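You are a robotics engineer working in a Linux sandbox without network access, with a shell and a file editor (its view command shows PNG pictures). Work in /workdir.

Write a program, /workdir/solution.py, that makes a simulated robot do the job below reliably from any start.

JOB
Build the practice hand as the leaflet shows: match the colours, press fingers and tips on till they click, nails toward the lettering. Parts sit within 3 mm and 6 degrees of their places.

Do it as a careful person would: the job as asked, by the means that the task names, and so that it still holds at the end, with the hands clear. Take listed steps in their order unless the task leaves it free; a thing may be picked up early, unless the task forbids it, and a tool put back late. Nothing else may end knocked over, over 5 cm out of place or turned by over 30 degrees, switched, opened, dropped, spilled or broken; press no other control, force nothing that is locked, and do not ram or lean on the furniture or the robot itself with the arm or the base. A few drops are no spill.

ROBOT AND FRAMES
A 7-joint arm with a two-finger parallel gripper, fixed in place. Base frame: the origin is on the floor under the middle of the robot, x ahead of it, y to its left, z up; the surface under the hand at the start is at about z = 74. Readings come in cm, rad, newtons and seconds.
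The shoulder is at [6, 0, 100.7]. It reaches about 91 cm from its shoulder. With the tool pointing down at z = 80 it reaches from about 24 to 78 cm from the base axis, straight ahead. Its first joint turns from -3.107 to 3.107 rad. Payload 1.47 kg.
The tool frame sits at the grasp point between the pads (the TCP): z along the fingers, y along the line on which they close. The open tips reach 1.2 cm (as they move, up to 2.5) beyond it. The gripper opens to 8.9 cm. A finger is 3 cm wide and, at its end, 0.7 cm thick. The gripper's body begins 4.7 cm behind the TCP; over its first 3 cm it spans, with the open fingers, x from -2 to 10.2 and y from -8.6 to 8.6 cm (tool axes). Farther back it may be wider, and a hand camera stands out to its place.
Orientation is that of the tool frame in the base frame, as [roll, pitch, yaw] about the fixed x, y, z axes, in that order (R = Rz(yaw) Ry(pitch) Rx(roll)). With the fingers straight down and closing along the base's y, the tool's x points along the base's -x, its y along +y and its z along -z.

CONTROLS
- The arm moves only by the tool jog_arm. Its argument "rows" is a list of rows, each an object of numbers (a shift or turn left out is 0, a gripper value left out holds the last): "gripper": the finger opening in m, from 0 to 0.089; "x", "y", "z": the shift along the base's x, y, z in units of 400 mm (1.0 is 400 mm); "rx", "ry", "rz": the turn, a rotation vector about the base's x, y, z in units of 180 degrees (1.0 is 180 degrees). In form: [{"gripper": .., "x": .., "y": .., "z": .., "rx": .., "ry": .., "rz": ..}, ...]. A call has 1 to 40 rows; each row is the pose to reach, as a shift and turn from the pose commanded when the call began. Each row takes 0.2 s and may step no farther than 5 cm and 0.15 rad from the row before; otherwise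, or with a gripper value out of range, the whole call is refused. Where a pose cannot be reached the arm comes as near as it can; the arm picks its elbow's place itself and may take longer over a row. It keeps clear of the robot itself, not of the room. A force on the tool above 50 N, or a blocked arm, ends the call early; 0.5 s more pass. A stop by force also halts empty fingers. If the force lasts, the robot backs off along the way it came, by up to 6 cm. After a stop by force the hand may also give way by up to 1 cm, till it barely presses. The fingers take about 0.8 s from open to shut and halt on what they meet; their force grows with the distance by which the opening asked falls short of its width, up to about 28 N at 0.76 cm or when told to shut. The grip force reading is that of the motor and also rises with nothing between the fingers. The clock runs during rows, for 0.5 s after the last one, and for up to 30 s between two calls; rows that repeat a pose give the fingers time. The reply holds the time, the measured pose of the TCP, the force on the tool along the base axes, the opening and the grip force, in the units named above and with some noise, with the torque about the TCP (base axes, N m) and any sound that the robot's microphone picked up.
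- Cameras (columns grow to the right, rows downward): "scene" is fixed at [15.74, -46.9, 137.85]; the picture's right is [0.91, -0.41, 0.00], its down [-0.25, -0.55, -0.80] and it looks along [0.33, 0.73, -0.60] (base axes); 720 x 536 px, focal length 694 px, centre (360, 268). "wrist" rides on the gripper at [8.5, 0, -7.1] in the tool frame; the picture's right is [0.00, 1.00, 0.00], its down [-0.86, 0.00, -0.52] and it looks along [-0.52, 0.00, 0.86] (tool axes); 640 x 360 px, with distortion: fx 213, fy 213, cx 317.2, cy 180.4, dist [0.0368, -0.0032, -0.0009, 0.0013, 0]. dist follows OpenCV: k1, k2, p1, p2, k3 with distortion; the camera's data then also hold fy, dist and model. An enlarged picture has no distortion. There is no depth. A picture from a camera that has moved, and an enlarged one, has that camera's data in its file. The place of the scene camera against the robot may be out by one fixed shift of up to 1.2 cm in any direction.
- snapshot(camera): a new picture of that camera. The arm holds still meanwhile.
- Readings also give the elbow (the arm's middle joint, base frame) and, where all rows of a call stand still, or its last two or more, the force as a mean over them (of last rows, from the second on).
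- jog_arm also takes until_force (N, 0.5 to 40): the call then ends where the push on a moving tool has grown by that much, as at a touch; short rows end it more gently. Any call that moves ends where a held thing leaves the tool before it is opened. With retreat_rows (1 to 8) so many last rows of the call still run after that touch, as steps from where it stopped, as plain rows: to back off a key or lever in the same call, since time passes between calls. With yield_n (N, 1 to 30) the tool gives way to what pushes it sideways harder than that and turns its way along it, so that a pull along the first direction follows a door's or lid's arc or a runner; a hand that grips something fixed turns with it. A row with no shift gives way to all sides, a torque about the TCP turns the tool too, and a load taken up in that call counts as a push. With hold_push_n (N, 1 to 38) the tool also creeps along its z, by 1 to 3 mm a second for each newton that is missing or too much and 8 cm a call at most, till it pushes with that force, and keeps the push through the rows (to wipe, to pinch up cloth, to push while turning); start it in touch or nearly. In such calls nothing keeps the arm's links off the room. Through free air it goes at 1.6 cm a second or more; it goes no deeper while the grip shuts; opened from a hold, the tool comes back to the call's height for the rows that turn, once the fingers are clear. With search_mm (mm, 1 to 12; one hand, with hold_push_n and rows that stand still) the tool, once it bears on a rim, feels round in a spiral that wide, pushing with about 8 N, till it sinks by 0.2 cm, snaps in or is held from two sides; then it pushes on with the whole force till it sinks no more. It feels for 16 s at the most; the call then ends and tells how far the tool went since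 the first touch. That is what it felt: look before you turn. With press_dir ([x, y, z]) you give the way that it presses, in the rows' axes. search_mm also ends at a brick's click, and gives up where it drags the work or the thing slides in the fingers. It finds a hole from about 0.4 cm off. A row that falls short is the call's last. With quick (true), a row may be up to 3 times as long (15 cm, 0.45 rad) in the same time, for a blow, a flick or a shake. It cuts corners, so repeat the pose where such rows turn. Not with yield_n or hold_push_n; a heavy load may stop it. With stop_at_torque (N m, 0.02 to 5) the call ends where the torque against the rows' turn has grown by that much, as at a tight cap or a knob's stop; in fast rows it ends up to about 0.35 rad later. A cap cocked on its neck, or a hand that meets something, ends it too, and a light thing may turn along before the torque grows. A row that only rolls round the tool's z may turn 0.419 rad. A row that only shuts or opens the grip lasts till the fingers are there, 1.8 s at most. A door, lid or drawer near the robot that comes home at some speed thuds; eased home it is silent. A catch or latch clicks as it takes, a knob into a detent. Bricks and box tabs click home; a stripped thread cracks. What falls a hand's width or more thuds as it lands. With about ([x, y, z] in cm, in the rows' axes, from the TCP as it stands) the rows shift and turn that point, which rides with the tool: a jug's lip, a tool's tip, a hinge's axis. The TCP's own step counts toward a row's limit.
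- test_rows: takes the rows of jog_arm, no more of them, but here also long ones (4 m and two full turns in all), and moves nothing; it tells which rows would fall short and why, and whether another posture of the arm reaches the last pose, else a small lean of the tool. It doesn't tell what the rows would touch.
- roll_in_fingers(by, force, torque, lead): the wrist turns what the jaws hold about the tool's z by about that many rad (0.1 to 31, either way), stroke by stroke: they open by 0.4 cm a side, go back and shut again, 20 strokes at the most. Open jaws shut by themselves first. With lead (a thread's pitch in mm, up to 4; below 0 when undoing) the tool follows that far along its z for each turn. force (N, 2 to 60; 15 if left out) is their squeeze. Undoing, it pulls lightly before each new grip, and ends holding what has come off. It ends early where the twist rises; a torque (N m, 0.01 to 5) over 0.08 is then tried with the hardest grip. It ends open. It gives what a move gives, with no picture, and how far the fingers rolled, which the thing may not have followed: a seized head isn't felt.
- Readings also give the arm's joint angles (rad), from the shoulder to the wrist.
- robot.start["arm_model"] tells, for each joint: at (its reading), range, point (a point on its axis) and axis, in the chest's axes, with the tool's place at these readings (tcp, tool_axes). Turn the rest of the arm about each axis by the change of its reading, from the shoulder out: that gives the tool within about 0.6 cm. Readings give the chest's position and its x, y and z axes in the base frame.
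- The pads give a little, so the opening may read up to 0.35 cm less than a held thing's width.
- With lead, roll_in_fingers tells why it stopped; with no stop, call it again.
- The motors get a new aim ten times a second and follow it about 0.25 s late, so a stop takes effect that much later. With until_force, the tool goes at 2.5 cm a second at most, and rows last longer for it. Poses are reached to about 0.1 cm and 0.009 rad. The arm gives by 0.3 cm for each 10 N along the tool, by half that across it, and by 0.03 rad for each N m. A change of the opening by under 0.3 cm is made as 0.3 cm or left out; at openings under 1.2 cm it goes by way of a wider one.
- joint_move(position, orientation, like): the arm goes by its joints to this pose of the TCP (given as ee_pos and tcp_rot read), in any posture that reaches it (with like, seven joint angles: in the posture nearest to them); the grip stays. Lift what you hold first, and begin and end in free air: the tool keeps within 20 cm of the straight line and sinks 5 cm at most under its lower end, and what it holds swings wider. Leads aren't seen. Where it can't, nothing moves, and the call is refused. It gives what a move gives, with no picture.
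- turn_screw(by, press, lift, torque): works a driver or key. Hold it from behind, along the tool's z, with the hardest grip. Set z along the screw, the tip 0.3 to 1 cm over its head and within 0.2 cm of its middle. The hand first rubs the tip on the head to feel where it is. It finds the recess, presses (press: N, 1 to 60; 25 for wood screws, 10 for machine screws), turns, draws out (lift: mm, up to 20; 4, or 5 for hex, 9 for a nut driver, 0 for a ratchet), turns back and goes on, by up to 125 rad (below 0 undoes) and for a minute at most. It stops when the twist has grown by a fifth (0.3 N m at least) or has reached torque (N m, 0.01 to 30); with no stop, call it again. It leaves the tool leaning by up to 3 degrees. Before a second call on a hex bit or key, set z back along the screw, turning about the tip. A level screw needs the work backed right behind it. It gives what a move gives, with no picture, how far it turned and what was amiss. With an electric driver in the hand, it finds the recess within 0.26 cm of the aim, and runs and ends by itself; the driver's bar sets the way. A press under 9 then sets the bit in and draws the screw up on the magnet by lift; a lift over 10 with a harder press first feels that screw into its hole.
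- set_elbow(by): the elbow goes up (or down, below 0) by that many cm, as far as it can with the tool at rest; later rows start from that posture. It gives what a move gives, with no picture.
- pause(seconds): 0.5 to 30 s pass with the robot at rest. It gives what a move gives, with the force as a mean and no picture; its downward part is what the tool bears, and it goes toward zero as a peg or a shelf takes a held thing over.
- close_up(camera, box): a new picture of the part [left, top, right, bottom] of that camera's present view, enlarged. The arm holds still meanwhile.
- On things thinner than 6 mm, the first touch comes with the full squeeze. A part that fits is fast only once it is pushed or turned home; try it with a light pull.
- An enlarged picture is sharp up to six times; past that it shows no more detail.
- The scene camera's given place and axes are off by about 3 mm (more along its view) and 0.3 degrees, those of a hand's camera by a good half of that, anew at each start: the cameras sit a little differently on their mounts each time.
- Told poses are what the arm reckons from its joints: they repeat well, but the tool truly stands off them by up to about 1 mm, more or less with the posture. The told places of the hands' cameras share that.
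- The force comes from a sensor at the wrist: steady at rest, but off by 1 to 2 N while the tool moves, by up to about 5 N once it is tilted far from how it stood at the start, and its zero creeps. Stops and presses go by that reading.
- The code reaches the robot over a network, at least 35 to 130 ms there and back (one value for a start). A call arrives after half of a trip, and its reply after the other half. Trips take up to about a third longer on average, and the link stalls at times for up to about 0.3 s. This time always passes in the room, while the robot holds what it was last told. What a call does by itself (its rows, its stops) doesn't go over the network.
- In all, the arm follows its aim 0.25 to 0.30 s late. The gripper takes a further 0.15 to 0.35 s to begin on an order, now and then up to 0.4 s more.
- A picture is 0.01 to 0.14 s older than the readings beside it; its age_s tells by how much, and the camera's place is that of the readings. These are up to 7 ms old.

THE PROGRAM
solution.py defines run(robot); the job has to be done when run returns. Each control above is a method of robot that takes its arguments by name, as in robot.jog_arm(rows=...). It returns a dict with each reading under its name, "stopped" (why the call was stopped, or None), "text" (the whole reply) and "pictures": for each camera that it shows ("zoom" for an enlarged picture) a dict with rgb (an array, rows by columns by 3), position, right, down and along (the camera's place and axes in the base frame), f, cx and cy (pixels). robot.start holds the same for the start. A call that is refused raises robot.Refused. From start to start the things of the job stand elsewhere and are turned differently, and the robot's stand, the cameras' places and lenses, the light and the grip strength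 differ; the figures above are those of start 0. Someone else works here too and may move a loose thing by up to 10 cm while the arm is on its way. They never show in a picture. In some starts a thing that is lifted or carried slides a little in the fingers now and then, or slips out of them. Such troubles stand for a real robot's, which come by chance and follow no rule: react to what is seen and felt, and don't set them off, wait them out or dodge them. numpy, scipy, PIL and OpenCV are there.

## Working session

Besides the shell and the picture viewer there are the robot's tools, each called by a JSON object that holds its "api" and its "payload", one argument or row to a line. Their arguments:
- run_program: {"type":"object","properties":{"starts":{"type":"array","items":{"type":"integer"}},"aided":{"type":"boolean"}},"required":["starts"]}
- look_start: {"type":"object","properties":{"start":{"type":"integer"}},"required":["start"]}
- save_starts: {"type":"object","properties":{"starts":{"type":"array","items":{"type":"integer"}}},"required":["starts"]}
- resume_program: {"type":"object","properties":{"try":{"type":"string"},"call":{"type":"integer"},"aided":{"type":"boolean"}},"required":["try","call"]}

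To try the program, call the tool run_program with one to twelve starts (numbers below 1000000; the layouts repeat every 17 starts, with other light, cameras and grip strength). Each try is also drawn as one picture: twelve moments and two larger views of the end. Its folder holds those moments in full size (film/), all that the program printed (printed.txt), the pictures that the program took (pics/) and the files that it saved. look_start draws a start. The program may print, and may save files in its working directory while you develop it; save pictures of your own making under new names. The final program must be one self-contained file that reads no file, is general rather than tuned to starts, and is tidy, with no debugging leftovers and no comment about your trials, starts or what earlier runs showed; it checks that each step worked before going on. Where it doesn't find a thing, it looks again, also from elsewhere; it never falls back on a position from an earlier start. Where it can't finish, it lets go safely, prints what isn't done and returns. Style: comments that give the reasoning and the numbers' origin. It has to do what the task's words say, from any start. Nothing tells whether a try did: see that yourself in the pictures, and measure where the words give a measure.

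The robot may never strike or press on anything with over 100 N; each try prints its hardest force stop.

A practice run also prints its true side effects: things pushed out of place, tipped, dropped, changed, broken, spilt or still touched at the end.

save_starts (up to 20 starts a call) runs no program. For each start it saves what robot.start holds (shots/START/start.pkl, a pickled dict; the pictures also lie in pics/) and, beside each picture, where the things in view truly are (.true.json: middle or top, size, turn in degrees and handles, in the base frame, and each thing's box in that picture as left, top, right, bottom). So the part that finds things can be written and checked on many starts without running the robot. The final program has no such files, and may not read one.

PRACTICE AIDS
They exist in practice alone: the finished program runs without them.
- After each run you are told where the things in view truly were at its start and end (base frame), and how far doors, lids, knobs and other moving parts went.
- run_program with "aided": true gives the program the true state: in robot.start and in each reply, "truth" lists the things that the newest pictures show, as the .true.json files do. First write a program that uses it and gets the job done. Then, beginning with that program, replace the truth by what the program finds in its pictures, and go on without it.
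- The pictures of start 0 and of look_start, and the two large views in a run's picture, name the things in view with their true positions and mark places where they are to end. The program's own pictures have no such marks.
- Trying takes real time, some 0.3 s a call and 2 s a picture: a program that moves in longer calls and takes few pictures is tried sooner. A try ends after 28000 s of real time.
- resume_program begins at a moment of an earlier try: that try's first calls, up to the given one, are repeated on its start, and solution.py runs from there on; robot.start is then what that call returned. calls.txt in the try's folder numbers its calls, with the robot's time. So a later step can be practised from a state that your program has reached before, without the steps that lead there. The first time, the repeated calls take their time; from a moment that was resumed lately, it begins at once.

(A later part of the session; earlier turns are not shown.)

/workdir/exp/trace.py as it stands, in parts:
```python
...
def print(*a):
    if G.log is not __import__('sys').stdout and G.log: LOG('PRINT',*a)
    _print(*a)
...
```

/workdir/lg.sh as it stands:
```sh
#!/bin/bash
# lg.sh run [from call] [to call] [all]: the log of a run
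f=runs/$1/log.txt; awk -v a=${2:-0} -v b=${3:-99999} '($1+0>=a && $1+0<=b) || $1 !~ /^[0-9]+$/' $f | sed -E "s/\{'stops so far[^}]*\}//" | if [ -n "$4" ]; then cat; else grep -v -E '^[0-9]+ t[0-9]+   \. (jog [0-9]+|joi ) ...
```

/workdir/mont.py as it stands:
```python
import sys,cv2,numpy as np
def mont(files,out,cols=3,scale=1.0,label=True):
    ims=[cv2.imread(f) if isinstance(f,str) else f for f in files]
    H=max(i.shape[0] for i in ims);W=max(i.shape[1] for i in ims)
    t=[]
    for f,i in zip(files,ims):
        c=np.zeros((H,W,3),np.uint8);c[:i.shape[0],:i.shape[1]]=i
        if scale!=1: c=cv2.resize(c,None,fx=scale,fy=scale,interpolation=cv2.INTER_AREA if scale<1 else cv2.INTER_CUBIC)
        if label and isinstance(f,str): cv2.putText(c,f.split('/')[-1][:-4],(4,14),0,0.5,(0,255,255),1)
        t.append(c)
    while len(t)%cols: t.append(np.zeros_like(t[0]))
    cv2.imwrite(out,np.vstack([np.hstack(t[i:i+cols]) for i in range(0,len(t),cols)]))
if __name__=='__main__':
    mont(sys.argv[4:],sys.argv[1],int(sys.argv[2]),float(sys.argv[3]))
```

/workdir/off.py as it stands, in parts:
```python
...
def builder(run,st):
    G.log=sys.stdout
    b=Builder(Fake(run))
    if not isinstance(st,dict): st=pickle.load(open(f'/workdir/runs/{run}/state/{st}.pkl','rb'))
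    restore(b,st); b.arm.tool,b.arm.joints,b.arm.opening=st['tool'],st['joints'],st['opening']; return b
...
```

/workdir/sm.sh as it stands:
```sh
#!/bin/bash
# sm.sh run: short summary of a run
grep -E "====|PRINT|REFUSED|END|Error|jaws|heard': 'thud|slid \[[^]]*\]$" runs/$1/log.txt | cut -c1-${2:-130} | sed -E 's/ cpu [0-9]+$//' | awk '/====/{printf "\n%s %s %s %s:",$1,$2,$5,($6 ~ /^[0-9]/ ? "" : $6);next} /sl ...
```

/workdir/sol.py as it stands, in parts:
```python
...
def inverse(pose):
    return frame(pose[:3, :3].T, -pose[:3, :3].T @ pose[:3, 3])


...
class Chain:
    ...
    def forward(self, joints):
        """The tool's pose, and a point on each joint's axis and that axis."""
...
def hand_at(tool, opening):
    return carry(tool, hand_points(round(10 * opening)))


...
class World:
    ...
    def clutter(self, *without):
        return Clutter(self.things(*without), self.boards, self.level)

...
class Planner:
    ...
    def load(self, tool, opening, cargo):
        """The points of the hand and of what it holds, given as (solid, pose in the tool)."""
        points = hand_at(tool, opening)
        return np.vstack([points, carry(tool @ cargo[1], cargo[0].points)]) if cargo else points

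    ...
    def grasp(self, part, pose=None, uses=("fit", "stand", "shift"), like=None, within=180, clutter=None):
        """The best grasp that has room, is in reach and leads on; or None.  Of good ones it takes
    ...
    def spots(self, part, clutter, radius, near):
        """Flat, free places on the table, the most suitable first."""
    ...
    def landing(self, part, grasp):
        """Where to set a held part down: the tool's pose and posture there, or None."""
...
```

{"api": "run_program", "payload": {
  "starts": [13,4,6,15],
  "aided": true
}}

```text
start 13: the program ran to its end; ended at 70 s after 72 calls; force stops 0; side effects: ph cuff is still touched; picture: runs/027_start13/film.png
truly, at the start (base frame, cm): hand base middle [23.3, 57.8, 76.7], turned 156.0 degrees; wrist ring middle [24.3, 80.1, 75.3], turned 122.0 degrees; plastic palm middle [0.0, 66.9, 75.5], turned 164.0 degrees; plastic thumb middle [53.7, 42.0, 75.0], turned -70.0 degrees; red nailed fingertip middle [52.1, 37.3, 74.9], turned -71.0 degrees; orange pegged finger middle [37.0, 46.1, 75.7], turned -24.0 degrees; orange nailed fingertip middle [41.9, 42.5, 75.6], turned 120.0 degrees; green pegged finger middle [37.0, 35.8, 75.7], turned -31.0 degrees; green nailed fingertip middle [58.1, 40.3, 74.8], turned 75.0 degrees; blue pegged finger middle [60.1, 44.7, 74.9], turned 111.0 degrees; blue nailed fingertip middle [39.0, 53.9, 75.6], turned 178.0 degrees; purple pegged finger middle [32.2, 41.7, 75.6], turned 127.0 degrees; purple nailed fingertip middle [44.4, 44.5, 75.5], turned -60.0 degrees; parts board middle [42.4, 46.7, 74.8], turned -45.0 degrees
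truly, at the end (base frame, cm): hand base middle [23.3, 57.8, 76.7], turned 156.0 degrees; wrist ring middle [24.3, 80.2, 77.2], turned 122.0 degrees; plastic palm middle [0.0, 66.9, 75.5], turned 164.0 degrees; plastic thumb middle [53.7, 42.0, 75.0], turned -70.0 degrees; red nailed fingertip middle [52.1, 37.3, 74.9], turned -71.0 degrees; orange pegged finger middle [37.0, 46.1, 75.7], turned -24.0 degrees; green nailed fingertip middle [58.1, 40.3, 74.8], turned 75.0 degrees; blue pegged finger middle [60.1, 44.7, 74.9], turned 111.0 degrees; purple pegged finger middle [32.2, 41.7, 75.6], turned 127.0 degrees; parts board middle [11.0, 78.1, 75.2], turned -45.0 degrees; practice hand leaflet middle [39.0, 87.9, 87.3], turned -50.0 degrees; parts board middle [42.4, 46.7, 74.8], turned -45.0 degrees; purple towel middle [7.3, 115.4, 76.3], its own corners [[-2.7, 114.4, 74.3], [10.7, 111.2, 74.2], [19.2, 119.2, 74.3], [-0.8, 118.7, 75.1]], 25% lying open
Trying again: no place for the ring
Trying again: no place for the ring
Trying again: no place for the ring
Trying again: no place for the ring
Trying again: no place for the ring
Trying again: no place for the ring
Trying again: no place for the ring
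Trying again: no place for the ring
Trying again: no place for the ring
Trying again: no place for the ring
Trying again: no place for the ring
Trying again: no place for the ring
Trying again: no place for the ring
Trying again: no place for the ring
Trying again: no place for the ring
Trying again: no place for the ring
Trying again: no place for the ring
Trying again: no place for the ring
Trying again: no place for the ring
Trying again: no place for the ring
Trying again: no place for the ring
Trying again: no place for the ring
Trying again: no place for the ring
Trying again: no place for the ring
Trying again: no place for the ring
Trying again: no place for the ring
Trying again: no place for the ring
Trying again: no place for the ring
Trying again: no place for the ring
Trying again: no place for the ring
Trying again: no place for the ring
Trying again: no place for the ring
Trying again: no place for the ring
Trying again: no place for the ring
Trying again: no place for the ring
Trying again: no place for the ring
Trying again: no place for the ring
Trying again: no place for the ring
Trying again: no place for the ring
Trying again: no place for the ring
Trying again: no place for the ring
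Trying again: no place for the ring
Trying again: no place for the ring
Giving up: too many tries
While withdrawing: no place for the ring
While withdrawing: no place for the ring
While withdrawing: no place for the ring
Not done: ring, palm, red finger, red tip, orange finger, green finger, blue finger, purple finger, orange tip, green tip, blue tip, purple tip

start 4: the program ran to its end; ended at 1146 s after 1034 calls; force stops 0; side effects: none; picture: runs/027_start4/film.png
truly, at the start (base frame, cm): hand base middle [19.5, 57.7, 76.7], turned -62.0 degrees; wrist ring middle [-0.1, 59.4, 75.3], turned 166.0 degrees; plastic palm middle [4.8, 81.5, 79.8], turned -68.0 degrees; plastic thumb middle [46.1, 28.4, 75.0], turned 59.0 degrees; red nailed fingertip middle [47.1, 34.6, 75.0], turned 109.0 degrees; orange pegged finger middle [42.7, 33.9, 75.7], turned 139.0 degrees; orange nailed fingertip middle [41.8, 25.6, 74.8], turned -42.0 degrees; green pegged finger middle [15.6, 30.6, 74.9], turned -158.0 degrees; green nailed fingertip middle [31.2, 32.1, 75.6], turned 75.0 degrees; blue pegged finger middle [35.9, 38.1, 75.7], turned 59.0 degrees; blue nailed fingertip middle [20.4, 31.7, 74.9], turned 160.0 degrees; purple pegged finger middle [40.7, 36.0, 75.6], turned 57.0 degrees; purple nailed fingertip middle [47.2, 32.5, 74.8], turned 158.0 degrees; parts board middle [35.7, 39.1, 74.8], turned -42.0 degrees
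truly, at the end (base frame, cm): hand base middle [19.5, 57.7, 76.7], turned -62.0 degrees; wrist ring middle [19.5, 57.7, 76.5], turned 118.0 degrees; plastic palm middle [18.9, 58.9, 82.2], turned -61.0 degrees; plastic thumb middle [16.5, 63.1, 84.5], turned -91.0 degrees; red nailed fingertip middle [16.5, 63.1, 86.8], turned -61.0 degrees; orange pegged finger middle [17.9, 60.6, 88.9], turned 73.0 degrees; orange nailed fingertip middle [17.9, 60.6, 92.2], turned -62.0 degrees; green pegged finger middle [19.0, 58.7, 89.5], turned 76.0 degrees; green nailed fingertip middle [18.9, 58.7, 93.4], turned -61.0 degrees; blue pegged finger middle [20.0, 56.7, 89.1], turned -172.0 degrees; blue nailed fingertip middle [20.0, 56.7, 92.7], turned -60.0 degrees; purple pegged finger middle [21.1, 54.8, 88.2], turned -28.0 degrees; purple nailed fingertip middle [21.1, 54.8, 90.8], turned -61.0 degrees; practice hand leaflet middle [41.0, 72.3, 87.3], turned -53.0 degrees; parts board middle [4.2, 70.5, 75.2], turned -45.0 degrees
Trying again: the red tip has moved
Trying again: the red tip has moved
Trying again: the purple finger has moved
Trying again: the purple finger has moved
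The hand is built.

start 6: the program ran to its end; ended at 1083 s after 905 calls; force stops 0; side effects: none; picture: runs/027_start6/film.png
truly, at the start (base frame, cm): hand base middle [22.0, 59.6, 76.7], turned 39.0 degrees; wrist ring middle [9.1, 72.1, 75.5], turned 74.0 degrees; plastic palm middle [17.3, 77.3, 79.8], turned 168.0 degrees; plastic thumb middle [42.8, 44.4, 75.8], turned -112.0 degrees; red nailed fingertip middle [50.0, 38.0, 75.0], turned 1.0 degrees; orange pegged finger middle [32.6, 42.2, 75.7], turned -2.0 degrees; orange nailed fingertip middle [34.1, 34.4, 75.6], turned -19.0 degrees; green pegged finger middle [25.3, 42.0, 75.7], turned -77.0 degrees; green nailed fingertip middle [38.8, 45.5, 75.6], turned -144.0 degrees; blue pegged finger middle [45.9, 32.5, 74.9], turned 35.0 degrees; blue nailed fingertip middle [30.6, 50.1, 74.9], turned -121.0 degrees; purple pegged finger middle [54.2, 38.9, 74.8], turned -133.0 degrees; purple nailed fingertip middle [53.0, 34.5, 74.8], turned 15.0 degrees; parts board middle [38.9, 43.1, 74.8], turned -45.0 degrees
truly, at the end (base frame, cm): hand base middle [22.0, 59.6, 76.7], turned 39.0 degrees; wrist ring middle [21.9, 59.5, 76.5], turned 39.0 degrees; plastic palm middle [20.9, 58.7, 82.2], turned 39.0 degrees; plastic thumb middle [17.1, 55.7, 84.5], turned 155.0 degrees; red nailed fingertip middle [17.1, 55.6, 86.8], turned 37.0 degrees; orange pegged finger middle [19.4, 57.5, 88.9], turned 156.0 degrees; orange nailed fingertip middle [19.4, 57.5, 92.2], turned 40.0 degrees; green pegged finger middle [21.1, 58.9, 89.5], turned -2.0 degrees; green nailed fingertip middle [21.1, 58.8, 93.4], turned 39.0 degrees; blue pegged finger middle [22.8, 60.3, 89.1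], turned -132.0 degrees; blue nailed fingertip middle [22.8, 60.2, 92.7], turned 39.0 degrees; purple pegged finger middle [24.5, 61.6, 88.2], turned -132.0 degrees; purple nailed fingertip middle [24.5, 61.6, 90.8], turned 39.0 degrees; parts board middle [8.9, 75.7, 75.2], turned -41.0 degrees; practice hand leaflet middle [46.0, 75.5, 87.3], turned -41.0 degrees; parts board middle [38.9, 43.1, 74.8], turned -45.0 degrees
The hand is built.

start 15: the program ran to its end; ended at 1309 s after 1099 calls; force stops 0; side effects: none; picture: runs/027_start15/film.png
truly, at the start (base frame, cm): hand base middle [21.9, 52.8, 76.7], turned -79.0 degrees; wrist ring middle [17.1, 76.7, 75.5], turned -111.0 degrees; plastic palm middle [12.1, 83.0, 79.8], turned -149.0 degrees; plastic thumb middle [60.7, 35.2, 75.0], turned 180.0 degrees; red nailed fingertip middle [34.4, 32.5, 75.7], turned 79.0 degrees; orange pegged finger middle [50.2, 31.0, 74.9], turned -52.0 degrees; orange nailed fingertip middle [46.4, 47.4, 75.6], turned 26.0 degrees; green pegged finger middle [45.8, 52.6, 75.7], turned -92.0 degrees; green nailed fingertip middle [44.8, 36.2, 75.6], turned 104.0 degrees; blue pegged finger middle [49.6, 25.4, 74.9], turned 139.0 degrees; blue nailed fingertip middle [28.2, 41.7, 74.8], turned -149.0 degrees; purple pegged finger middle [48.9, 21.0, 74.8], turned -97.0 degrees; purple nailed fingertip middle [54.3, 33.4, 74.7], turned 94.0 degrees; parts board middle [11.0, 71.1, 75.2], turned -45.0 degrees
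truly, at the end (base frame, cm): hand base middle [21.9, 52.8, 76.7], turned -79.0 degrees; wrist ring middle [21.9, 52.9, 76.5], turned -79.0 degrees; plastic palm middle [21.6, 54.2, 82.2], turned -79.0 degrees; plastic thumb middle [20.6, 58.9, 84.5], turned -33.0 degrees; red nailed fingertip middle [20.6, 58.9, 86.8], turned -78.0 degrees; orange pegged finger middle [21.2, 56.1, 88.9], turned 86.0 degrees; orange nailed fingertip middle [21.2, 56.1, 92.2], turned -79.0 degrees; green pegged finger middle [21.7, 53.9, 89.5], turned -34.0 degrees; green nailed fingertip middle [21.6, 53.9, 93.4], turned -79.0 degrees; blue pegged finger middle [22.1, 51.8, 89.1], turned 30.0 degrees; blue nailed fingertip middle [22.1, 51.8, 92.7], turned -78.0 degrees; purple pegged finger middle [22.5, 49.6, 88.2], turned 54.0 degrees; purple nailed fingertip middle [22.5, 49.6, 90.8], turned -79.0 degrees; practice hand leaflet middle [45.5, 75.0, 87.3], turned -43.0 degrees; parts board middle [11.0, 71.1, 75.2], turned -45.0 degrees; parts board middle [42.4, 39.6, 74.8], turned -45.0 degrees
Trying again: stopped in row 5: the arm was blocked (arm near the robot's body); the commanded pose is now the measured one
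Trying again: the purple finger has moved
Trying again: the purple finger has moved
The hand is built.
```

```bash
cd /workdir; ./lg.sh 027_start13 40 75 | grep -v "  \. " | head -30 | cut -c1-160; grep -n PRINT runs/027_start4/log.txt runs/027_start15/log.txt | cut -c1-150; ./sm.sh 027_start4 | head -30
```

```text
42 t28 recognise base [0.77, 0.73] T(0) d[0.00 0.10 -0.31] tilt 0/0 yaw 154/156
42 t28 lettering 0.2104274
42 t28 recognise ring [1.0, 1.0, 1.0, 0.79] T(0) d[-0.01 0.15 -0.07] tilt 19/17 yaw 122/122
42 t28 recognise palm [0.94] T(0) d[-0.02 0.09 -0.07] tilt 94/94 yaw 164/164
42 t28 recognise red finger [0.91, 0.59, 0.48, 0.21] T(0) d[0.06 0.09 -0.18] tilt 92/94 yaw -71/-70
42 t28 recognise orange finger [0.92, 0.31] T(0) d[-0.05 0.07 -0.06] tilt 90/91 yaw 161/-24
42 t28 recognise green finger [0.85] T(0) d[-0.04 0.04 -0.21] tilt 88/91 yaw -35/-31
42 t28 recognise blue finger [0.71] T(0) d[-0.07 0.14 0.07] tilt 85/91 yaw 22/111
42 t28 recognise purple finger [0.92, 0.39, 0.24] T(0) d[-0.06 0.04 -0.18] tilt 93/92 yaw 118/127
42 t28 recognise red tip [0.55, 0.54, 0.51, 0.5] T(0) d[-0.19 0.26 0.51] tilt 95/93 yaw -84/-71
42 t28 recognise orange tip [0.86, 0.82, 0.69, 0.45] T(0) d[-0.01 -0.01 0.01] tilt 95/92 yaw 106/120
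42 t28 recognise green tip [0.73, 0.72, 0.49, 0.4] T(0) d[0.02 0.07 -0.16] tilt 92/92 yaw 73/75
42 t28 recognise blue tip [0.85, 0.58, 0.44, 0.33] T(0) d[0.05 0.10 0.02] tilt 91/92 yaw -178/178
42 t28 recognise purple tip [0.75, 0.75, 0.59, 0.47] T(0) d[0.03 0.11 -0.08] tilt 92/92 yaw -64/-60
42 t28 recognise red tip [0.55, 0.54, 0.51, 0.5] T(0) d[-0.19 0.26 0.51] tilt 95/93 yaw -84/-71
45 t42 recognise red tip [0.92, 0.92] T(0) d[-0.07 0.01 -0.05] tilt 92/93 yaw -68/-71
45 t42 recognise blue finger [0.71] T(0) d[-0.07 0.14 0.07] tilt 85/91 yaw 22/111
48 t46 recognise blue finger [0.97] T(0) d[0.04 0.02 -0.07] tilt 91/91 yaw 22/111
48 t46 recognise green tip [0.73, 0.72, 0.49, 0.4] T(0) d[0.02 0.07 -0.16] tilt 92/92 yaw 73/75
51 t49 recognise green tip [0.95, 0.87] T(0) d[0.01 0.01 -0.10] tilt 92/92 yaw 75/75
51 t49 survey
51 t49   == step ring 2 cpu 12
62 t58 confirm ring q 1.00 v2 moved [0.05 -0.08 0.03] 2.5 T(0) d[0.02 0.06 -0.01] tilt 17/17 yaw 122/122
62 t58 grasp ring shift merit -5.45 lean 34 camz 0.55 w 5.85 open 7.05 q [1.5 1.3 -0.2 0.8 -0.2 0.6 0.8]
66 t63 confirm ring q 1.00 v1 moved [0.01 -0.02 -0.04] 0.5 T(0) d[0.03 0.04 -0.05] tilt 17/17 yaw 122/122
66 t63 grasp ring shift merit -5.44 lean 33 camz 0.55 w 5.85 open 7.05 q [1.5 1.3 -0.2 0.8 -0.2 0.6 0.8]
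72 t70 held ring q 1.00 slid [0.03 0.02 0.01] turned [0.3 0.1 -0.2] T(0) d[0.02 -0.03 0.02] tilt 17/17 yaw 122/122
72 t70   == step ring 3 cpu 15
72 t70 PRINT Trying again: no place for the ring
72 t70   == step ring 4 cpu 15
runs/027_start4/log.txt:330:265 t272 PRINT Trying again: the red tip has moved
runs/027_start4/log.txt:341:275 t279 PRINT Trying again: the red tip has moved
runs/027_start4/log.txt:1186:939 t1052 PRINT Trying again: the purple finger has moved
runs/027_start4/log.txt:1233:974 t1088 PRINT Trying again: the purple finger has moved
runs/027_start4/log.txt:1312:1034 t1146 PRINT The hand is built.
runs/027_start15/log.txt:436:344 t405 PRINT Trying again: stopped in row 5: the arm was blocked (arm near the robot's body); the commanded pose is now
runs/027_start15/log.txt:1234:998 t1196 PRINT Trying again: the purple finger has moved
runs/027_start15/log.txt:1282:1034 t1237 PRINT Trying again: the purple finger has moved
runs/027_start15/log.txt:1369:1099 t1309 PRINT The hand is built.

0 t0 ring :
      9 t10 jaws 0.76 [-0.26 -0.10 0.30] [0.07,0.02,-0.01]
84 t85 palm : [-0.00,-0.01,-0.02]
115 t117 red finger: [-0.09,0.11,0.03]
179 t191 red tip:
      265 t272 PRINT Trying again: the red tip has moved
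      275 t279 PRINT Trying again: the red tip has moved [0.02,0.10,0.82]
369 t380 orange finger: [0.00,0.15,0.11]
464 t497 green finger: [0.02,-0.03,0.12]
529 t576 blue finger: [0.04,0.05,0.12]
597 t656 purple finger: [-0.03,0.07,0.10]
663 t734 orange tip: [-0.04,0.03,0.59]
727 t810 green tip: [0.06,0.03,0.57]
792 t884 blue tip: [0.03,0.12,0.64]
855 t954 purple tip:
      939 t1052 PRINT Trying again: the purple finger has moved
      974 t1088 PRINT Trying again: the purple finger has moved [0.01,0.05,0.57]
1019 t1136 None :
      1034 t1146 PRINT The hand is built.
      1034 t1146 END
```

```bash
cd /workdir; ./lg.sh 027_start4 245 285 | grep -v "  \. " | cut -c1-160;  ./lg.sh 027_start4 915 1034 | grep -v "  \. " | cut -c1-160; ./lg.sh 027_start15 335 347 all | cut -c1-200; ./lg.sh 027_start15 975 1099 | grep -E "purple finger|PRINT|seated" | cut -c1-160
```

```text
245 t258 set down [-0.03 0.04 -0.03]
247 t260   == step red tip 5 cpu 26
257 t266 confirm red tip q 0.21 v2 moved [0.34 0.36 0.01] 14.9 T(0) d[-0.11 -1.55 -0.00] tilt 92/90 yaw -151/-178
257 t266 recognise red tip [0.5, 0.48, 0.47, 0.46] T(0) d[-0.06 -0.75 -0.98] tilt 78/90 yaw 151/-178
265 t272 recognise red tip [0.88, 0.84, 0.75, 0.32] T(0) d[0.01 -0.21 -0.64] tilt 87/90 yaw 171/-180
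265 t272 PRINT Trying again: the red tip has moved
265 t272   == step red tip 6 cpu 27
275 t279 confirm red tip q 0.28 v2 moved [0.35 0.52 0.05] 20.6 T(0) d[-0.06 -1.74 0.00] tilt 92/91 yaw -77/-177
275 t279 recognise red tip [0.71, 0.68, 0.63, 0.63] T(0) d[0.04 -0.18 -0.30] tilt 89/91 yaw 172/-177
275 t279 PRINT Trying again: the red tip has moved
275 t279   == step red tip 7 cpu 28
285 t285 confirm red tip q 0.97 v2 moved [0.02 0.04 0.09] 1.7 T(0) d[0.05 -0.08 -0.06] tilt 91/91 yaw -179/-177
285 t285 grasp red tip shift merit -3.12 lean 1 camz -0.01 w 2.12 open 2.92 q [1.4 0.5 0.0 2.0 -0.0 0.6 -0.1]
921 t1035 confirm purple tip q 0.90 v1 moved [-0.11 -0.03 0.00] 12.4 T(0) d[0.08 -0.08 0.02] tilt 0/0 yaw 13/4
921 t1035 grasp purple tip fit merit -0.49 lean 0 camz -0.00 w 1.73 open 2.93 q [1.0 0.4 0.2 2.2 -0.1 0.6 -2.0]
925 t1038 confirm purple tip q 0.94 v1 moved [-0.03 0.01 -0.02] 9.6 T(0) d[0.05 -0.08 0.00] tilt 0/0 yaw 3/4
925 t1038 grasp purple tip fit merit -0.10 lean 0 camz -0.00 w 1.73 open 2.93 q [1.0 0.4 0.2 2.2 -0.1 0.6 -1.9]
931 t1046 held purple tip q 0.95 slid [-0.02 -0.01 0.00] turned [0.2 -0.1 -2.2] T(0) d[0.05 -0.06 -0.05] tilt 0/0 yaw 5/4
931 t1046   == step purple tip 6 cpu 65
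935 t1050 confirm purple finger q 1.00 v1 moved [0.03 0.01 0.01] 0.0 T(0) d[0.04 -0.10 -0.05] tilt 0/0 yaw -62/-29
938 t1052 held purple tip q 0.99 slid [0.01 0.02 0.02] turned [0.9 -0.6 1.3] T(0) d[0.03 -0.05 -0.12] tilt 1/0 yaw -63/-63
939 t1052 confirm purple finger q 0.00 v1 moved [0.00 0.00 0.00] 0.0 T(0) d[0.04 -0.10 -0.05] tilt 0/0 yaw -62/-29
939 t1052 PRINT Trying again: the purple finger has moved
939 t1052   == step purple finger 6 cpu 65
942 t1057 held purple tip q 0.98 slid [-0.00 0.00 0.01] turned [0.2 -0.5 0.2] T(0) d[0.05 -0.08 -0.03] tilt 1/1 yaw -105/-105
944 t1060 set down [0.06 -0.00 -0.04]
946 t1063   == step purple finger 7 cpu 66
951 t1066 confirm purple finger q 1.00 v1 moved [0.03 0.05 -0.01] 0.6 T(0) d[0.03 -0.10 -0.05] tilt 1/0 yaw -62/-29
951 t1066 seated purple finger [-0.03 0.03 -0.01] [-0.5 -0.2 -0.0] T(0) d[0.03 -0.10 -0.05] tilt 1/0 yaw -62/-29
951 t1066   == step purple tip 7 cpu 66
956 t1070 confirm purple tip q 0.87 v1 moved [-0.00 -0.05 0.00] 11.2 T(0) d[0.05 -0.15 0.03] tilt 0/0 yaw -116/-105
956 t1070 grasp purple tip fit merit -0.44 lean 0 camz 0.00 w 1.73 open 2.93 q [1.2 0.4 -0.0 2.2 0.0 0.6 0.1]
960 t1075 confirm purple tip q 0.97 v1 moved [0.04 0.03 -0.03] 11.6 T(0) d[0.08 -0.12 -0.00] tilt 0/0 yaw -105/-105
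960 t1075 grasp purple tip fit merit -0.44 lean 0 camz -0.00 w 1.73 open 2.93 q [1.2 0.4 0.0 2.2 -0.0 0.6 -0.1]
966 t1082 held purple tip q 0.93 slid [-0.01 0.01 0.02] turned [0.6 -0.8 0.4] T(0) d[0.04 -0.05 -0.08] tilt 1/0 yaw -105/-105
966 t1082   == step purple tip 8 cpu 66
970 t1086 confirm purple finger q 1.00 v1 moved [-0.01 -0.02 0.00] 0.0 T(0) d[0.05 -0.11 -0.05] tilt 1/0 yaw -62/-29
971 t1087  travelled 3 [1.3 0.3 0.0 1.6 -0.0 1.2 -0.8] [-0.3 0.0 0.3 -0.0 -0.1 0.0 0.1]
973 t1088 held purple tip q 0.99 slid [-0.02 0.00 0.01] turned [0.2 -0.0 -0.1] T(0) d[0.11 -0.02 -0.12] tilt 0/1 yaw -61/-61
974 t1088 confirm purple finger q 0.00 v1 moved [-0.03 0.03 -0.00] 0.2 T(0) d[0.02 -0.08 -0.06] tilt 1/0 yaw -62/-29
974 t1088 PRINT Trying again: the purple finger has moved
974 t1088   == step purple finger 8 cpu 66
977 t1093 held purple tip q 0.94 slid [0.01 0.01 0.01] turned [0.4 -0.3 0.1] T(0) d[0.02 -0.12 -0.10] tilt 0/1 yaw -105/-105
979 t1096 set down [-0.02 0.06 -0.06]
981 t1099   == step purple finger 9 cpu 67
986 t1102 confirm purple finger q 1.00 v1 moved [-0.00 0.06 -0.01] 0.5 T(0) d[0.02 -0.09 -0.06] tilt 1/0 yaw -62/-29
986 t1102 seated purple finger [-0.04 0.01 -0.01] [-0.4 -0.2 0.0] T(0) d[0.02 -0.09 -0.06] tilt 1/0 yaw -62/-29
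986 t1102   == step purple tip 9 cpu 67
991 t1105 confirm purple tip q 0.86 v1 moved [0.01 -0.01 0.01] 11.3 T(0) d[-0.02 -0.14 0.03] tilt 0/0 yaw -116/-105
991 t1105 grasp purple tip fit merit -0.43 lean 0 camz 0.00 w 1.73 open 2.93 q [1.2 0.4 -0.0 2.2 0.0 0.6 0.1]
995 t1109 confirm purple tip q 0.92 v1 moved [-0.00 0.02 -0.03] 11.4 T(0) d[-0.02 -0.12 0.00] tilt 0/0 yaw -105/-105
995 t1109 grasp purple tip fit merit -0.44 lean 0 camz 0.00 w 1.73 open 2.93 q [1.2 0.4 0.0 2.2 -0.0 0.6 -0.1]
1001 t1116 held purple tip q 0.99 slid [0.02 0.01 0.02] turned [0.8 -0.8 0.3] T(0) d[0.11 -0.04 -0.12] tilt 1/0 yaw -105/-105
1001 t1116   == step purple tip 10 cpu 67
1005 t1120 confirm purple finger q 1.00 v1 moved [0.01 -0.04 0.01] 0.0 T(0) d[0.05 -0.10 -0.05] tilt 1/0 yaw -62/-29
1006 t1121  travelled 3 [1.3 0.3 0.0 1.6 -0.0 1.2 -0.8] [-0.3 0.0 0.4 0.0 -0.1 -0.0 0.1]
1008 t1122 held purple tip q 0.97 slid [-0.02 0.00 0.01] turned [0.3 -0.1 0.0] T(0) d[0.11 -0.04 -0.09] tilt 1/1 yaw -62/-61
1009 t1122 confirm purple finger q 0.86 v1 moved [-0.03 0.03 -0.01] 0.2 T(0) d[0.01 -0.07 -0.06] tilt 1/0 yaw -62/-29
1012 t1128 slid [0.01 0.05 0.57]
1013 t1130 pushed 14 [0.12 0.04 -0.07] 1
1014 t1132 eased [0.07 -0.02 -0.08] 1
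1016 t1135   == step purple tip 11 cpu 68
1019 t1136 confirm purple tip q 0.91 v1 moved [0.03 -0.01 -0.00] 0.4 T(0) d[0.00 -0.09 0.03] tilt 0/0 yaw -61/-61
1019 t1136 seated purple tip [0.02 0.02 -0.00] [-0.1 0.0 0.4] T(0) d[0.00 -0.09 0.03] tilt 0/0 yaw -61/-61
1019 t1136 ==== build None 1 cpu 68
1020 t1138  travelled 9 [1.4 0.4 0.2 1.3 -0.3 1.4 -1.6] [-0.3 0.1 0.4 -0.0 -0.2 0.1 0.1]
1027 t1142  travelled 9 [1.2 0.2 0.2 1.7 -0.1 1.1 -2.7] [-0.5 0.0 0.6 0.0 -0.1 0.0 0.1]
1033 t1144 confirm red tip q 0.73 v2 moved [0.02 0.11 0.05] 1.5 T(0) d[0.11 -0.02 0.02] tilt 0/0 yaw -63/-61
1033 t1144 seated red tip [-0.03 0.11 0.06] [0.2 -0.0 -1.3] T(0) d[0.11 -0.02 0.02] tilt 0/0 yaw -63/-61
1033 t1144 confirm orange tip q 0.96 v2 moved [0.03 0.06 0.03] 2.1 T(0) d[0.08 -0.06 0.02] tilt 1/1 yaw -64/-62
1033 t1144 seated orange tip [-0.03 0.05 0.04] [-0.7 -0.0 -2.2] T(0) d[0.08 -0.06 0.02] tilt 1/1 yaw -64/-62
1033 t1144 confirm green tip q 0.95 v2 moved [-0.07 0.01 0.02] 0.4 T(0) d[0.11 -0.08 0.02] tilt 0/0 yaw -62/-61
1033 t1144 seated green tip [-0.05 0.00 0.03] [-0.2 -0.0 -0.5] T(0) d[0.11 -0.08 0.02] tilt 0/0 yaw -62/-61
1033 t1144 confirm blue tip q 0.97 v2 moved [-0.06 0.03 0.03] 0.9 T(0) d[0.07 -0.01 0.02] tilt 1/0 yaw -61/-60
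1033 t1144 seated blue tip [-0.05 -0.01 0.02] [-0.5 0.0 0.9] T(0) d[0.07 -0.01 0.02] tilt 1/0 yaw -61/-60
1033 t1144 confirm purple tip q 0.96 v2 moved [0.00 0.03 0.00] 1.0 T(0) d[0.00 -0.05 0.03] tilt 1/0 yaw -62/-61
1033 t1144 seated purple tip [-0.01 0.03 -0.00] [-0.4 0.1 -0.6] T(0) d[0.00 -0.05 0.03] tilt 1/0 yaw -62/-61
1034 t1146 PRINT The hand is built.
1034 t1146 END cpu 68
335 t389   . jog 1  [35.30 51.28 79.88] F [0.6 0.0 -0.5] o 3.20 0.20   
336 t391   . jog 7 {'until_force': 4.0} [35.37 51.29 76.91] F [1.1 -0.2 0.2] o 2.52 0.00  stopped in row 7: FORCE 
337 t392   . jog 1  [35.37 51.28 76.90] F [0.7 -0.1 -0.4] o 3.12 0.00   
338 t394   . jog 1  [35.37 51.28 76.92] F [0.8 -0.1 0.1] o 1.84 27.50   
339 t394   . jog 2  [35.38 51.31 78.96] F [0.8 -0.2 -0.7] o 1.84 28.10   
340 t396   . pau  {'seconds': 0.5} [35.38 51.30 78.92] F [0.8 -0.1 -0.6] o 1.84 28.40   
341 t396 held orange finger q 0.99 slid [0.03 -0.00 0.00] turned [1.2 -0.0 -0.7] T(0) d[-0.00 0.00 -0.04] tilt 91/91 yaw -52/-52
341 t396   == step orange finger 4 cpu 28
342 t400   . jog 13  [28.68 48.16 98.48] F [0.9 0.0 -0.1] o 1.84 28.20   
343 t403   . jog 13  [10.38 64.41 101.96] F [0.0 0.0 0.0] o 1.84 28.10   
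344 t405   . jog 12  [10.53 65.15 96.04] F [0.3 -0.3 -1.8] o 1.84 28.20  stopped in row 5: the arm was blocked (arm near the robot's body) 
344 t405 PRINT Trying again: stopped in row 5: the arm was blocked (arm near the robot's body); the commanded pose is now the measured one
345 t409   . jog 11 {'until_force': 15} [10.48 65.17 106.28] F [0.1 0.0 -0.3] o 1.84 27.10   
345 t409   == step orange finger 5 cpu 29
346 t410   . pau  {'seconds': 0.5} [10.48 65.15 106.20] F [0.3 -0.1 -0.3] o 1.84 28.10   
994 t1193 confirm purple finger q 1.00 v1 moved [0.03 -0.03 0.01] 0.0 T(0) d[-0.00 -0.12 -0.05] tilt 0/0 yaw -79/54
998 t1196 confirm purple finger q 0.00 v1 moved [-0.01 0.03 0.00] 0.2 T(0) d[-0.01 -0.09 -0.05] tilt 0/0 yaw -79/54
998 t1196 PRINT Trying again: the purple finger has moved
998 t1196   == step purple finger 6 cpu 72
1006 t1209   == step purple finger 7 cpu 72
1011 t1214 confirm purple finger q 0.95 v1 moved [-0.05 0.10 -0.00] 0.4 T(0) d[-0.04 -0.09 -0.05] tilt 0/0 yaw -79/54
1011 t1214 seated purple finger [-0.09 -0.03 -0.00] [-0.2 -0.3 0.1] T(0) d[-0.04 -0.09 -0.05] tilt 0/0 yaw -79/54
1030 t1234 confirm purple finger q 1.00 v1 moved [0.04 -0.05 -0.00] 0.0 T(0) d[0.00 -0.12 -0.05] tilt 0/0 yaw -79/54
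1034 t1237 confirm purple finger q 0.00 v1 moved [0.01 0.06 -0.00] 0.1 T(0) d[0.02 -0.05 -0.05] tilt 1/0 yaw -79/54
1034 t1237 PRINT Trying again: the purple finger has moved
1034 t1237   == step purple finger 8 cpu 73
1042 t1250   == step purple finger 9 cpu 73
1047 t1255 confirm purple finger q 0.96 v1 moved [-0.05 0.07 -0.00] 0.4 T(0) d[-0.03 -0.10 -0.05] tilt 0/0 yaw -79/54
1047 t1255 seated purple finger [-0.07 -0.04 -0.00] [-0.1 -0.3 0.2] T(0) d[-0.03 -0.10 -0.05] tilt 0/0 yaw -79/54
1066 t1273 confirm purple finger q 1.00 v1 moved [0.05 -0.02 -0.00] 0.0 T(0) d[-0.02 -0.12 -0.05] tilt 0/0 yaw -79/54
1070 t1276 confirm purple finger q 1.00 v1 moved [0.03 0.04 0.00] 0.1 T(0) d[0.00 -0.08 -0.05] tilt 0/0 yaw -79/54
1083 t1296 seated purple tip [-0.05 0.05 -0.01] [-0.6 0.0 0.1] T(0) d[0.02 -0.02 0.02] tilt 1/1 yaw -79/-79
1098 t1306 seated red tip [-0.11 0.11 0.04] [-0.6 -0.2 0.3] T(0) d[0.04 -0.06 0.02] tilt 1/0 yaw -79/-78
1098 t1306 seated orange tip [-0.01 0.09 0.05] [-0.5 -0.2 0.1] T(0) d[0.00 -0.09 0.04] tilt 1/0 yaw -79/-79
1098 t1306 seated green tip [-0.07 0.04 0.04] [-0.9 -0.2 0.3] T(0) d[0.04 -0.00 0.05] tilt 1/1 yaw -79/-79
1098 t1306 seated blue tip [-0.06 0.05 0.06] [-0.6 0.0 0.9] T(0) d[-0.03 -0.05 0.06] tilt 1/0 yaw -78/-78
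1098 t1306 seated purple tip [-0.08 0.08 -0.02] [-1.0 -0.2 1.9] T(0) d[0.05 0.03 0.02] tilt 1/1 yaw -77/-79
1099 t1309 PRINT The hand is built.
```

```bash
cd /workdir; ls runs/027_start4/ov | grep -E "^(0939|1009|0257|0275|0974)"; python3 mont.py view/a.png 3 0.8 runs/027_start4/ov/0939_c_purple-finger_0.jpg runs/027_start4/ov/1009_c_purple-finger_0.jpg runs/027_start15/ov/0998_c_purple-finger_0.jpg runs/027_start4/ov/0257_c_red-tip_0.jpg runs/027_start4/ov/0275_c_red-tip_0.jpg  runs/027_start4/ov/0285_c_red-tip_0.jpg; ./lg.sh 027_start4 236 250 all | cut -c1-170; ./lg.sh 027_start15 344 347 all | tail -3; grep -n "travelled" runs/027_start15/log.txt | awk -F: '$1>425 && $1<520' | cut -c1-150
```

```text
0257_c_purple-tip_0.jpg
0257_c_red-tip_0.jpg
0275_c_red-tip_0.jpg
0939_c_purple-finger_0.jpg
0974_c_purple-finger_0.jpg
1009_c_purple-finger_0.jpg
236 t245   . jog 1  [47.80 34.86 77.28] F [0.3 -0.4 -0.1] o 2.04 27.80   
237 t247   . jog 3  [47.78 34.81 81.26] F [0.2 -0.4 -0.1] o 2.04 27.90   
238 t248   . pau  {'seconds': 0.5} [47.80 34.84 81.24] F [0.2 -0.2 0.1] o 2.04 27.70   
239 t248 held red tip q 0.68 slid [0.00 -0.03 -0.01] turned [3.4 -0.2 -1.8] T(0) d[0.04 -0.09 -0.02] tilt 93/91 yaw 115/112
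239 t248 held red tip q 0.71 slid [0.11 -0.04 -0.14] turned [2.8 1.7 -2.1] T(0) d[0.17 -0.04 0.09] tilt 91/91 yaw 110/112
239 t248   == step red tip 4 cpu 25
240 t251   . jog 10  [25.25 46.81 87.53] F [0.1 -0.1 -0.1] o 2.04 27.90   
241 t254   . jog 10  [11.63 47.94 79.42] F [0.2 -0.3 0.0] o 2.04 28.00   
241 t254 cfm travelled 20 [1.5 0.4 0.0 2.0 -0.0 0.9 -0.1] [0.0 -0.0 -0.0 0.0 0.0 -0.0 -0.0]
242 t255   . pau  {'seconds': 0.5} [11.58 47.92 79.40] F [0.2 -0.4 -0.1] o 2.04 27.90   
243 t255 held red tip q 0.94 slid [0.00 -0.04 -0.00] turned [-4.4 0.2 -0.6] T(0) d[0.05 -0.03 -0.10] tilt 90/88 yaw -179/174
244 t256   . jog 2 {'until_force': 5.0} [11.74 47.92 78.86] F [0.4 -0.2 -0.2] o 2.04 27.80   
245 t258   . jog 11 {'until_force': 3.0} [11.77 47.97 77.35] F [-0.2 -0.2 -0.3] o 2.04 27.80  stopped in row 8: FORCE 
245 t258 set down [-0.03 0.04 -0.03]
246 t259   . jog 1  [11.77 47.97 77.34] F [-0.2 -0.3 -0.3] o 3.13 0.10   
247 t260   . jog 2  [11.82 47.90 79.34] F [0.2 -0.3 -0.3] o 3.13 0.00   
247 t260   == step red tip 5 cpu 26
248 t262   . jog 4  [11.78 40.48 85.96] F [0.2 -0.1 -0.3] o 3.13 0.10   
248 t262 cfm travelled 4 [1.4 -0.2 0.0 2.6 0.1 0.4 -0.3] [0.0 -0.0 -0.0 0.0 -0.0 0.0 0.0]
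249 t263   . pau  {'seconds': 0.5} [11.77 40.48 85.96] F [0.2 -0.2 -0.3] o 3.13 0.10   
345 t409   . jog 11 {'until_force': 15} [10.48 65.17 106.28] F [0.1 0.0 -0.3] o 1.84 27.10   
345 t409   == step orange finger 5 cpu 29
346 t410   . pau  {'seconds': 0.5} [10.48 65.15 106.20] F [0.3 -0.1 -0.3] o 1.84 28.10   
442:349 t416 cfm travelled 20 [1.2 -0.1 -0.0 2.0 -0.0 0.9 0.0] [0.0 -0.0 -0.0 0.0 -0.0 -0.0 0.0]
446:353 t419 cfm travelled 5 [1.4 0.4 -0.0 1.4 -0.0 1.0 0.0] [-0.1 0.0 0.1 -0.0 -0.0 0.0 0.0]
449:360 t424 cfm travelled 10 [1.5 0.4 0.1 1.4 -0.1 1.0 0.0] [-0.1 0.0 0.1 -0.0 -0.0 0.0 0.0]
453:368 t431 cfm travelled 21 [0.7 -0.2 0.0 2.1 -0.0 0.9 0.0] [0.2 -0.0 -0.2 0.0 -0.1 -0.0 0.0]
456:375 t436 cfm travelled 10 [1.0 -0.2 0.0 2.1 -0.0 0.9 0.0] [0.1 0.0 -0.1 -0.0 -0.0 0.0 0.0]
460:382 t442 cfm travelled 10 [1.2 -0.1 -0.0 2.0 -0.0 0.9 0.0] [-0.0 -0.0 0.0 0.0 0.0 -0.0 -0.0]
464:389 t446 cfm travelled 10 [1.5 -0.3 0.0 2.2 -0.0 0.9 0.0] [-0.2 0.0 0.1 -0.0 0.1 0.0 -0.0]
468:396 t451 cfm travelled 13 [0.9 -0.3 0.0 2.2 -0.0 0.9 0.0] [0.1 -0.0 -0.1 0.0 -0.1 -0.0 0.0]
472:403 t454 cfm travelled 2 [0.8 -0.3 0.0 2.1 -0.0 0.9 0.0] [0.2 -0.0 -0.2 -0.0 -0.1 0.0 0.0]
477:411 t461 cfm travelled 17 [1.5 0.3 0.0 1.4 -0.0 1.0 0.0] [-0.1 0.0 0.1 0.0 -0.1 -0.0 0.0]
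481:418 t465 cfm travelled 6 [1.2 -0.2 0.0 2.1 -0.0 0.9 0.0] [-0.0 0.0 0.0 0.0 0.0 0.0 -0.0]
494:425 t474 cfm travelled 9 [0.9 0.4 -0.0 1.7 0.0 1.0 0.0] [0.1 0.0 -0.2 -0.0 0.1 0.0 -0.0]
501:429 t482 cfm travelled 19 [0.2 0.3 0.0 2.5 1.6 1.1 -2.8] [0.0 -0.0 -0.0 0.0 0.0 0.0 0.0]
512:437 t496  travelled 23 [0.9 -0.3 -0.0 2.6 -0.3 0.7 1.1] [-0.6 -0.1 0.6 0.0 0.3 -0.0 -0.2]
```

View /workdir/view/a.png

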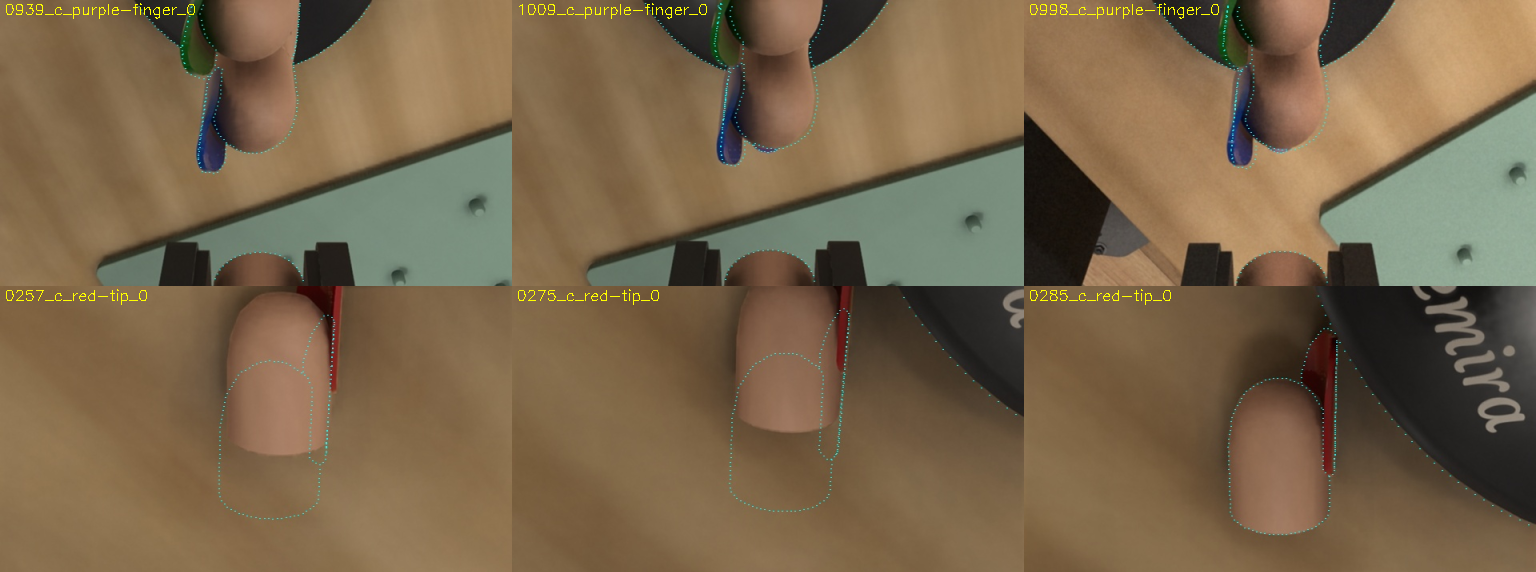

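```bash
cd /workdir; cat > /tmp/a.py <<'E'
import pickle,glob
for f in sorted(glob.glob('runs/027_start4/fits/0[23]*')):
    n=int(f.split('/')[-1][:4])
    if 230<n<330:
        d=pickle.load(open(f,'rb')); t=d['truth']['red nailed fingertip']; print(f.split('/')[-1],t['n'],t['centre'],t['yaw'],t['tilt'])
E
./x /tmp/a.py; grep -E "^(24[6-9]|25[0-9]|26[0-9]|27[0-9]|28[0-5]) " runs/027_start4/log.txt | grep "  \. " | cut -c1-100; ls runs/027_start4/pics | wc -l; sed -n 245,260p runs/027_start4/calls.txt
```

```text
0233_35_c_red-tip.pkl 233 [47.1, 34.6, 75.0] 110.0 91
0239_36_h_red-tip.pkl 239 [47.0, 34.7, 78.9] 112.0 91
0239_37_h_red-tip.pkl 239 [47.0, 34.7, 78.9] 112.0 91
0243_38_h_red-tip.pkl 243 [11.5, 47.3, 77.1] 174.0 88
0257_39_c_red-tip.pkl 257 [12.0, 49.2, 75.0] -178.0 90
0257_40_c_purple-tip.pkl 257 [12.0, 49.2, 75.0] -178.0 90
0275_41_c_red-tip.pkl 275 [12.8, 53.0, 75.0] -177.0 91
0285_42_c_red-tip.pkl 285 [12.8, 53.0, 75.0] -177.0 91
0289_43_c_red-tip.pkl 289 [12.8, 53.0, 75.0] -177.0 91
0295_44_h_red-tip.pkl 295 [12.7, 53.0, 77.9] -176.0 91
0298_45_h_red-tip.pkl 298 [11.8, 47.2, 77.0] 177.0 89
0312_46_c_red-tip.pkl 312 [11.8, 47.2, 75.0] -176.0 91
0312_47_c_purple-tip.pkl 312 [11.8, 47.2, 75.0] -176.0 91
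0316_48_c_red-tip.pkl 316 [11.8, 47.2, 75.0] -176.0 91
0322_49_h_red-tip.pkl 322 [11.7, 47.3, 76.9] -176.0 91
0326_50_h_red-tip.pkl 326 [11.8, 48.7, 78.6] 2.0 1
246 t259   . jog 1  [11.77 47.97 77.34] F [-0.2 -0.3 -0.3] o 3.13 0.10   
247 t260   . jog 2  [11.82 47.90 79.34] F [0.2 -0.3 -0.3] o 3.13 0.00   
248 t262   . jog 4  [11.78 40.48 85.96] F [0.2 -0.1 -0.3] o 3.13 0.10   
249 t263   . pau  {'seconds': 0.5} [11.77 40.48 85.96] F [0.2 -0.2 -0.3] o 3.13 0.10   
253 t264   . jog 2  [11.50 46.74 86.06] F [0.0 0.4 -0.3] o 3.13 0.00   
254 t266   . pau  {'seconds': 0.5} [11.50 46.70 86.07] F [0.2 -0.2 -0.4] o 3.13 0.00   
258 t269   . jog 10  [11.49 46.71 105.17] F [0.5 -0.2 0.0] o 3.13 0.00   
259 t271   . jog 4  [10.87 41.63 106.58] F [0.2 -0.6 -0.4] o 3.13 0.10   
260 t272   . pau  {'seconds': 0.5} [10.88 41.67 106.62] F [0.0 -0.4 -0.4] o 3.13 0.00   
266 t276   . jog 11  [12.34 44.00 85.94] F [0.2 -0.2 -0.1] o 3.13 0.10   
267 t277   . pau  {'seconds': 0.5} [12.34 43.99 85.96] F [0.3 -0.2 -0.1] o 3.13 0.00   
271 t278   . jog 3  [12.37 50.07 86.02] F [0.2 -0.4 -0.5] o 3.13 0.10   
272 t279   . pau  {'seconds': 0.5} [12.36 50.08 86.08] F [0.2 -0.3 -0.3] o 3.13 0.00   
276 t282   . jog 3  [12.54 46.18 85.79] F [0.5 -0.3 -0.5] o 3.13 0.10   
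277 t283   . pau  {'seconds': 0.5} [12.54 46.19 85.80] F [0.4 -0.1 -0.4] o 3.13 0.00   
281 t284   . jog 2  [12.73 52.23 86.00] F [0.3 -0.4 0.2] o 3.13 0.00   
282 t285   . pau  {'seconds': 0.5} [12.76 52.30 85.95] F [0.6 0.0 0.1] o 3.13 0.00   
710
245 257.9 s jog_arm
246 259.4 s jog_arm
247 260.4 s jog_arm
248 262.1 s jog_arm
249 263.2 s pause
250 263.3 s close_up
251 263.4 s close_up
252 263.4 s close_up
253 264.5 s jog_arm
254 265.5 s pause
255 265.6 s close_up
256 265.7 s close_up
257 265.7 s close_up
258 269.2 s jog_arm
259 270.7 s jog_arm
260 271.7 s pause
```

```bash
cd /workdir; ls runs/027_start13/state runs/027_start15/state | head -30 | tr '\n' ' '; cat > /tmp/a.py <<'E'
from off import *
b=builder('027_start13',72); b.arm.aim=b.arm.tool; p=b.holds; pl=b.plan; w=b.world; grasp=b.grasp._replace(tool=b.arm.tool)
cl=w.clutter(p)
print(len(pl.spots(p,cl,3.6,b.arm.tool[:3,3])),grasp.held, grasp.tool)
pts=hand_at(inverse(grasp.held),grasp.width); print('hand lowest in ring frame',pts[:,2].min())
b=builder('027_start15',341); b.arm.aim=b.arm.tool; p=b.holds; pl=b.plan
t,j=pl.landing(p,b.grasp._replace(tool=b.arm.tool)); print(t,j, b.arm.chain.forward(j)[1])
st=pickle.load(open('runs/027_start15/state/345.pkl','rb')); print(st['joints'],b.arm.chain.forward(st['joints'])[1])
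E
./x /tmp/a.py
```

```text
runs/027_start13/state: 0.pkl 51.pkl 72.pkl  runs/027_start15/state: 0.pkl 1006.pkl 1011.pkl 1026.pkl 1034.pkl 1042.pkl 1047.pkl 1062.pkl 1080.pkl 1083.pkl 114.pkl 128.pkl 131.pkl 152.pkl 161.pkl 177.pkl 192.pkl 195.pkl 218.pkl 225.pkl 245.pkl 254.pkl 269.pkl 289.pkl 0 [[ 0.16 -0.62  0.77 -1.46]
 [-0.97 -0.26 -0.01  0.02]
 [ 0.2  -0.74 -0.64  2.25]
 [ 0.    0.    0.    1.  ]] [[ 0.61  0.72  0.34 24.26]
 [ 0.58 -0.69  0.43 79.93]
 [ 0.55 -0.07 -0.83 79.23]
 [ 0.    0.    0.    1.  ]]
hand lowest in ring frame 0.1271271605805424
[[ 0.43  0.05  0.9  10.45]
 [ 0.02 -1.    0.04 64.46]
 [ 0.9  -0.   -0.43 77.27]
 [ 0.    0.    0.    1.  ]] [ 1.61  1.17  0.41  1.13 -1.42  1.63  2.34] [[  6.01   0.   100.71]
 [  6.01   0.   100.71]
 [  4.94  26.96 112.15]
 [  2.8   28.76 107.7 ]
 [ -9.31  58.05  92.59]
 [ -9.31  58.05  92.59]
 [ -3.06  63.81  83.67]]
[ 1.9   0.77 -0.09  1.01 -1.03  1.66  1.85] [[  6.01   0.   100.71]
 [  6.01   0.   100.71]
 [ -0.65  19.23 121.79]
 [ -1.42  22.95 118.15]
 [-10.68  56.82 118.62]
 [-10.68  56.82 118.62]
 [ -3.12  64.5  112.66]]
```

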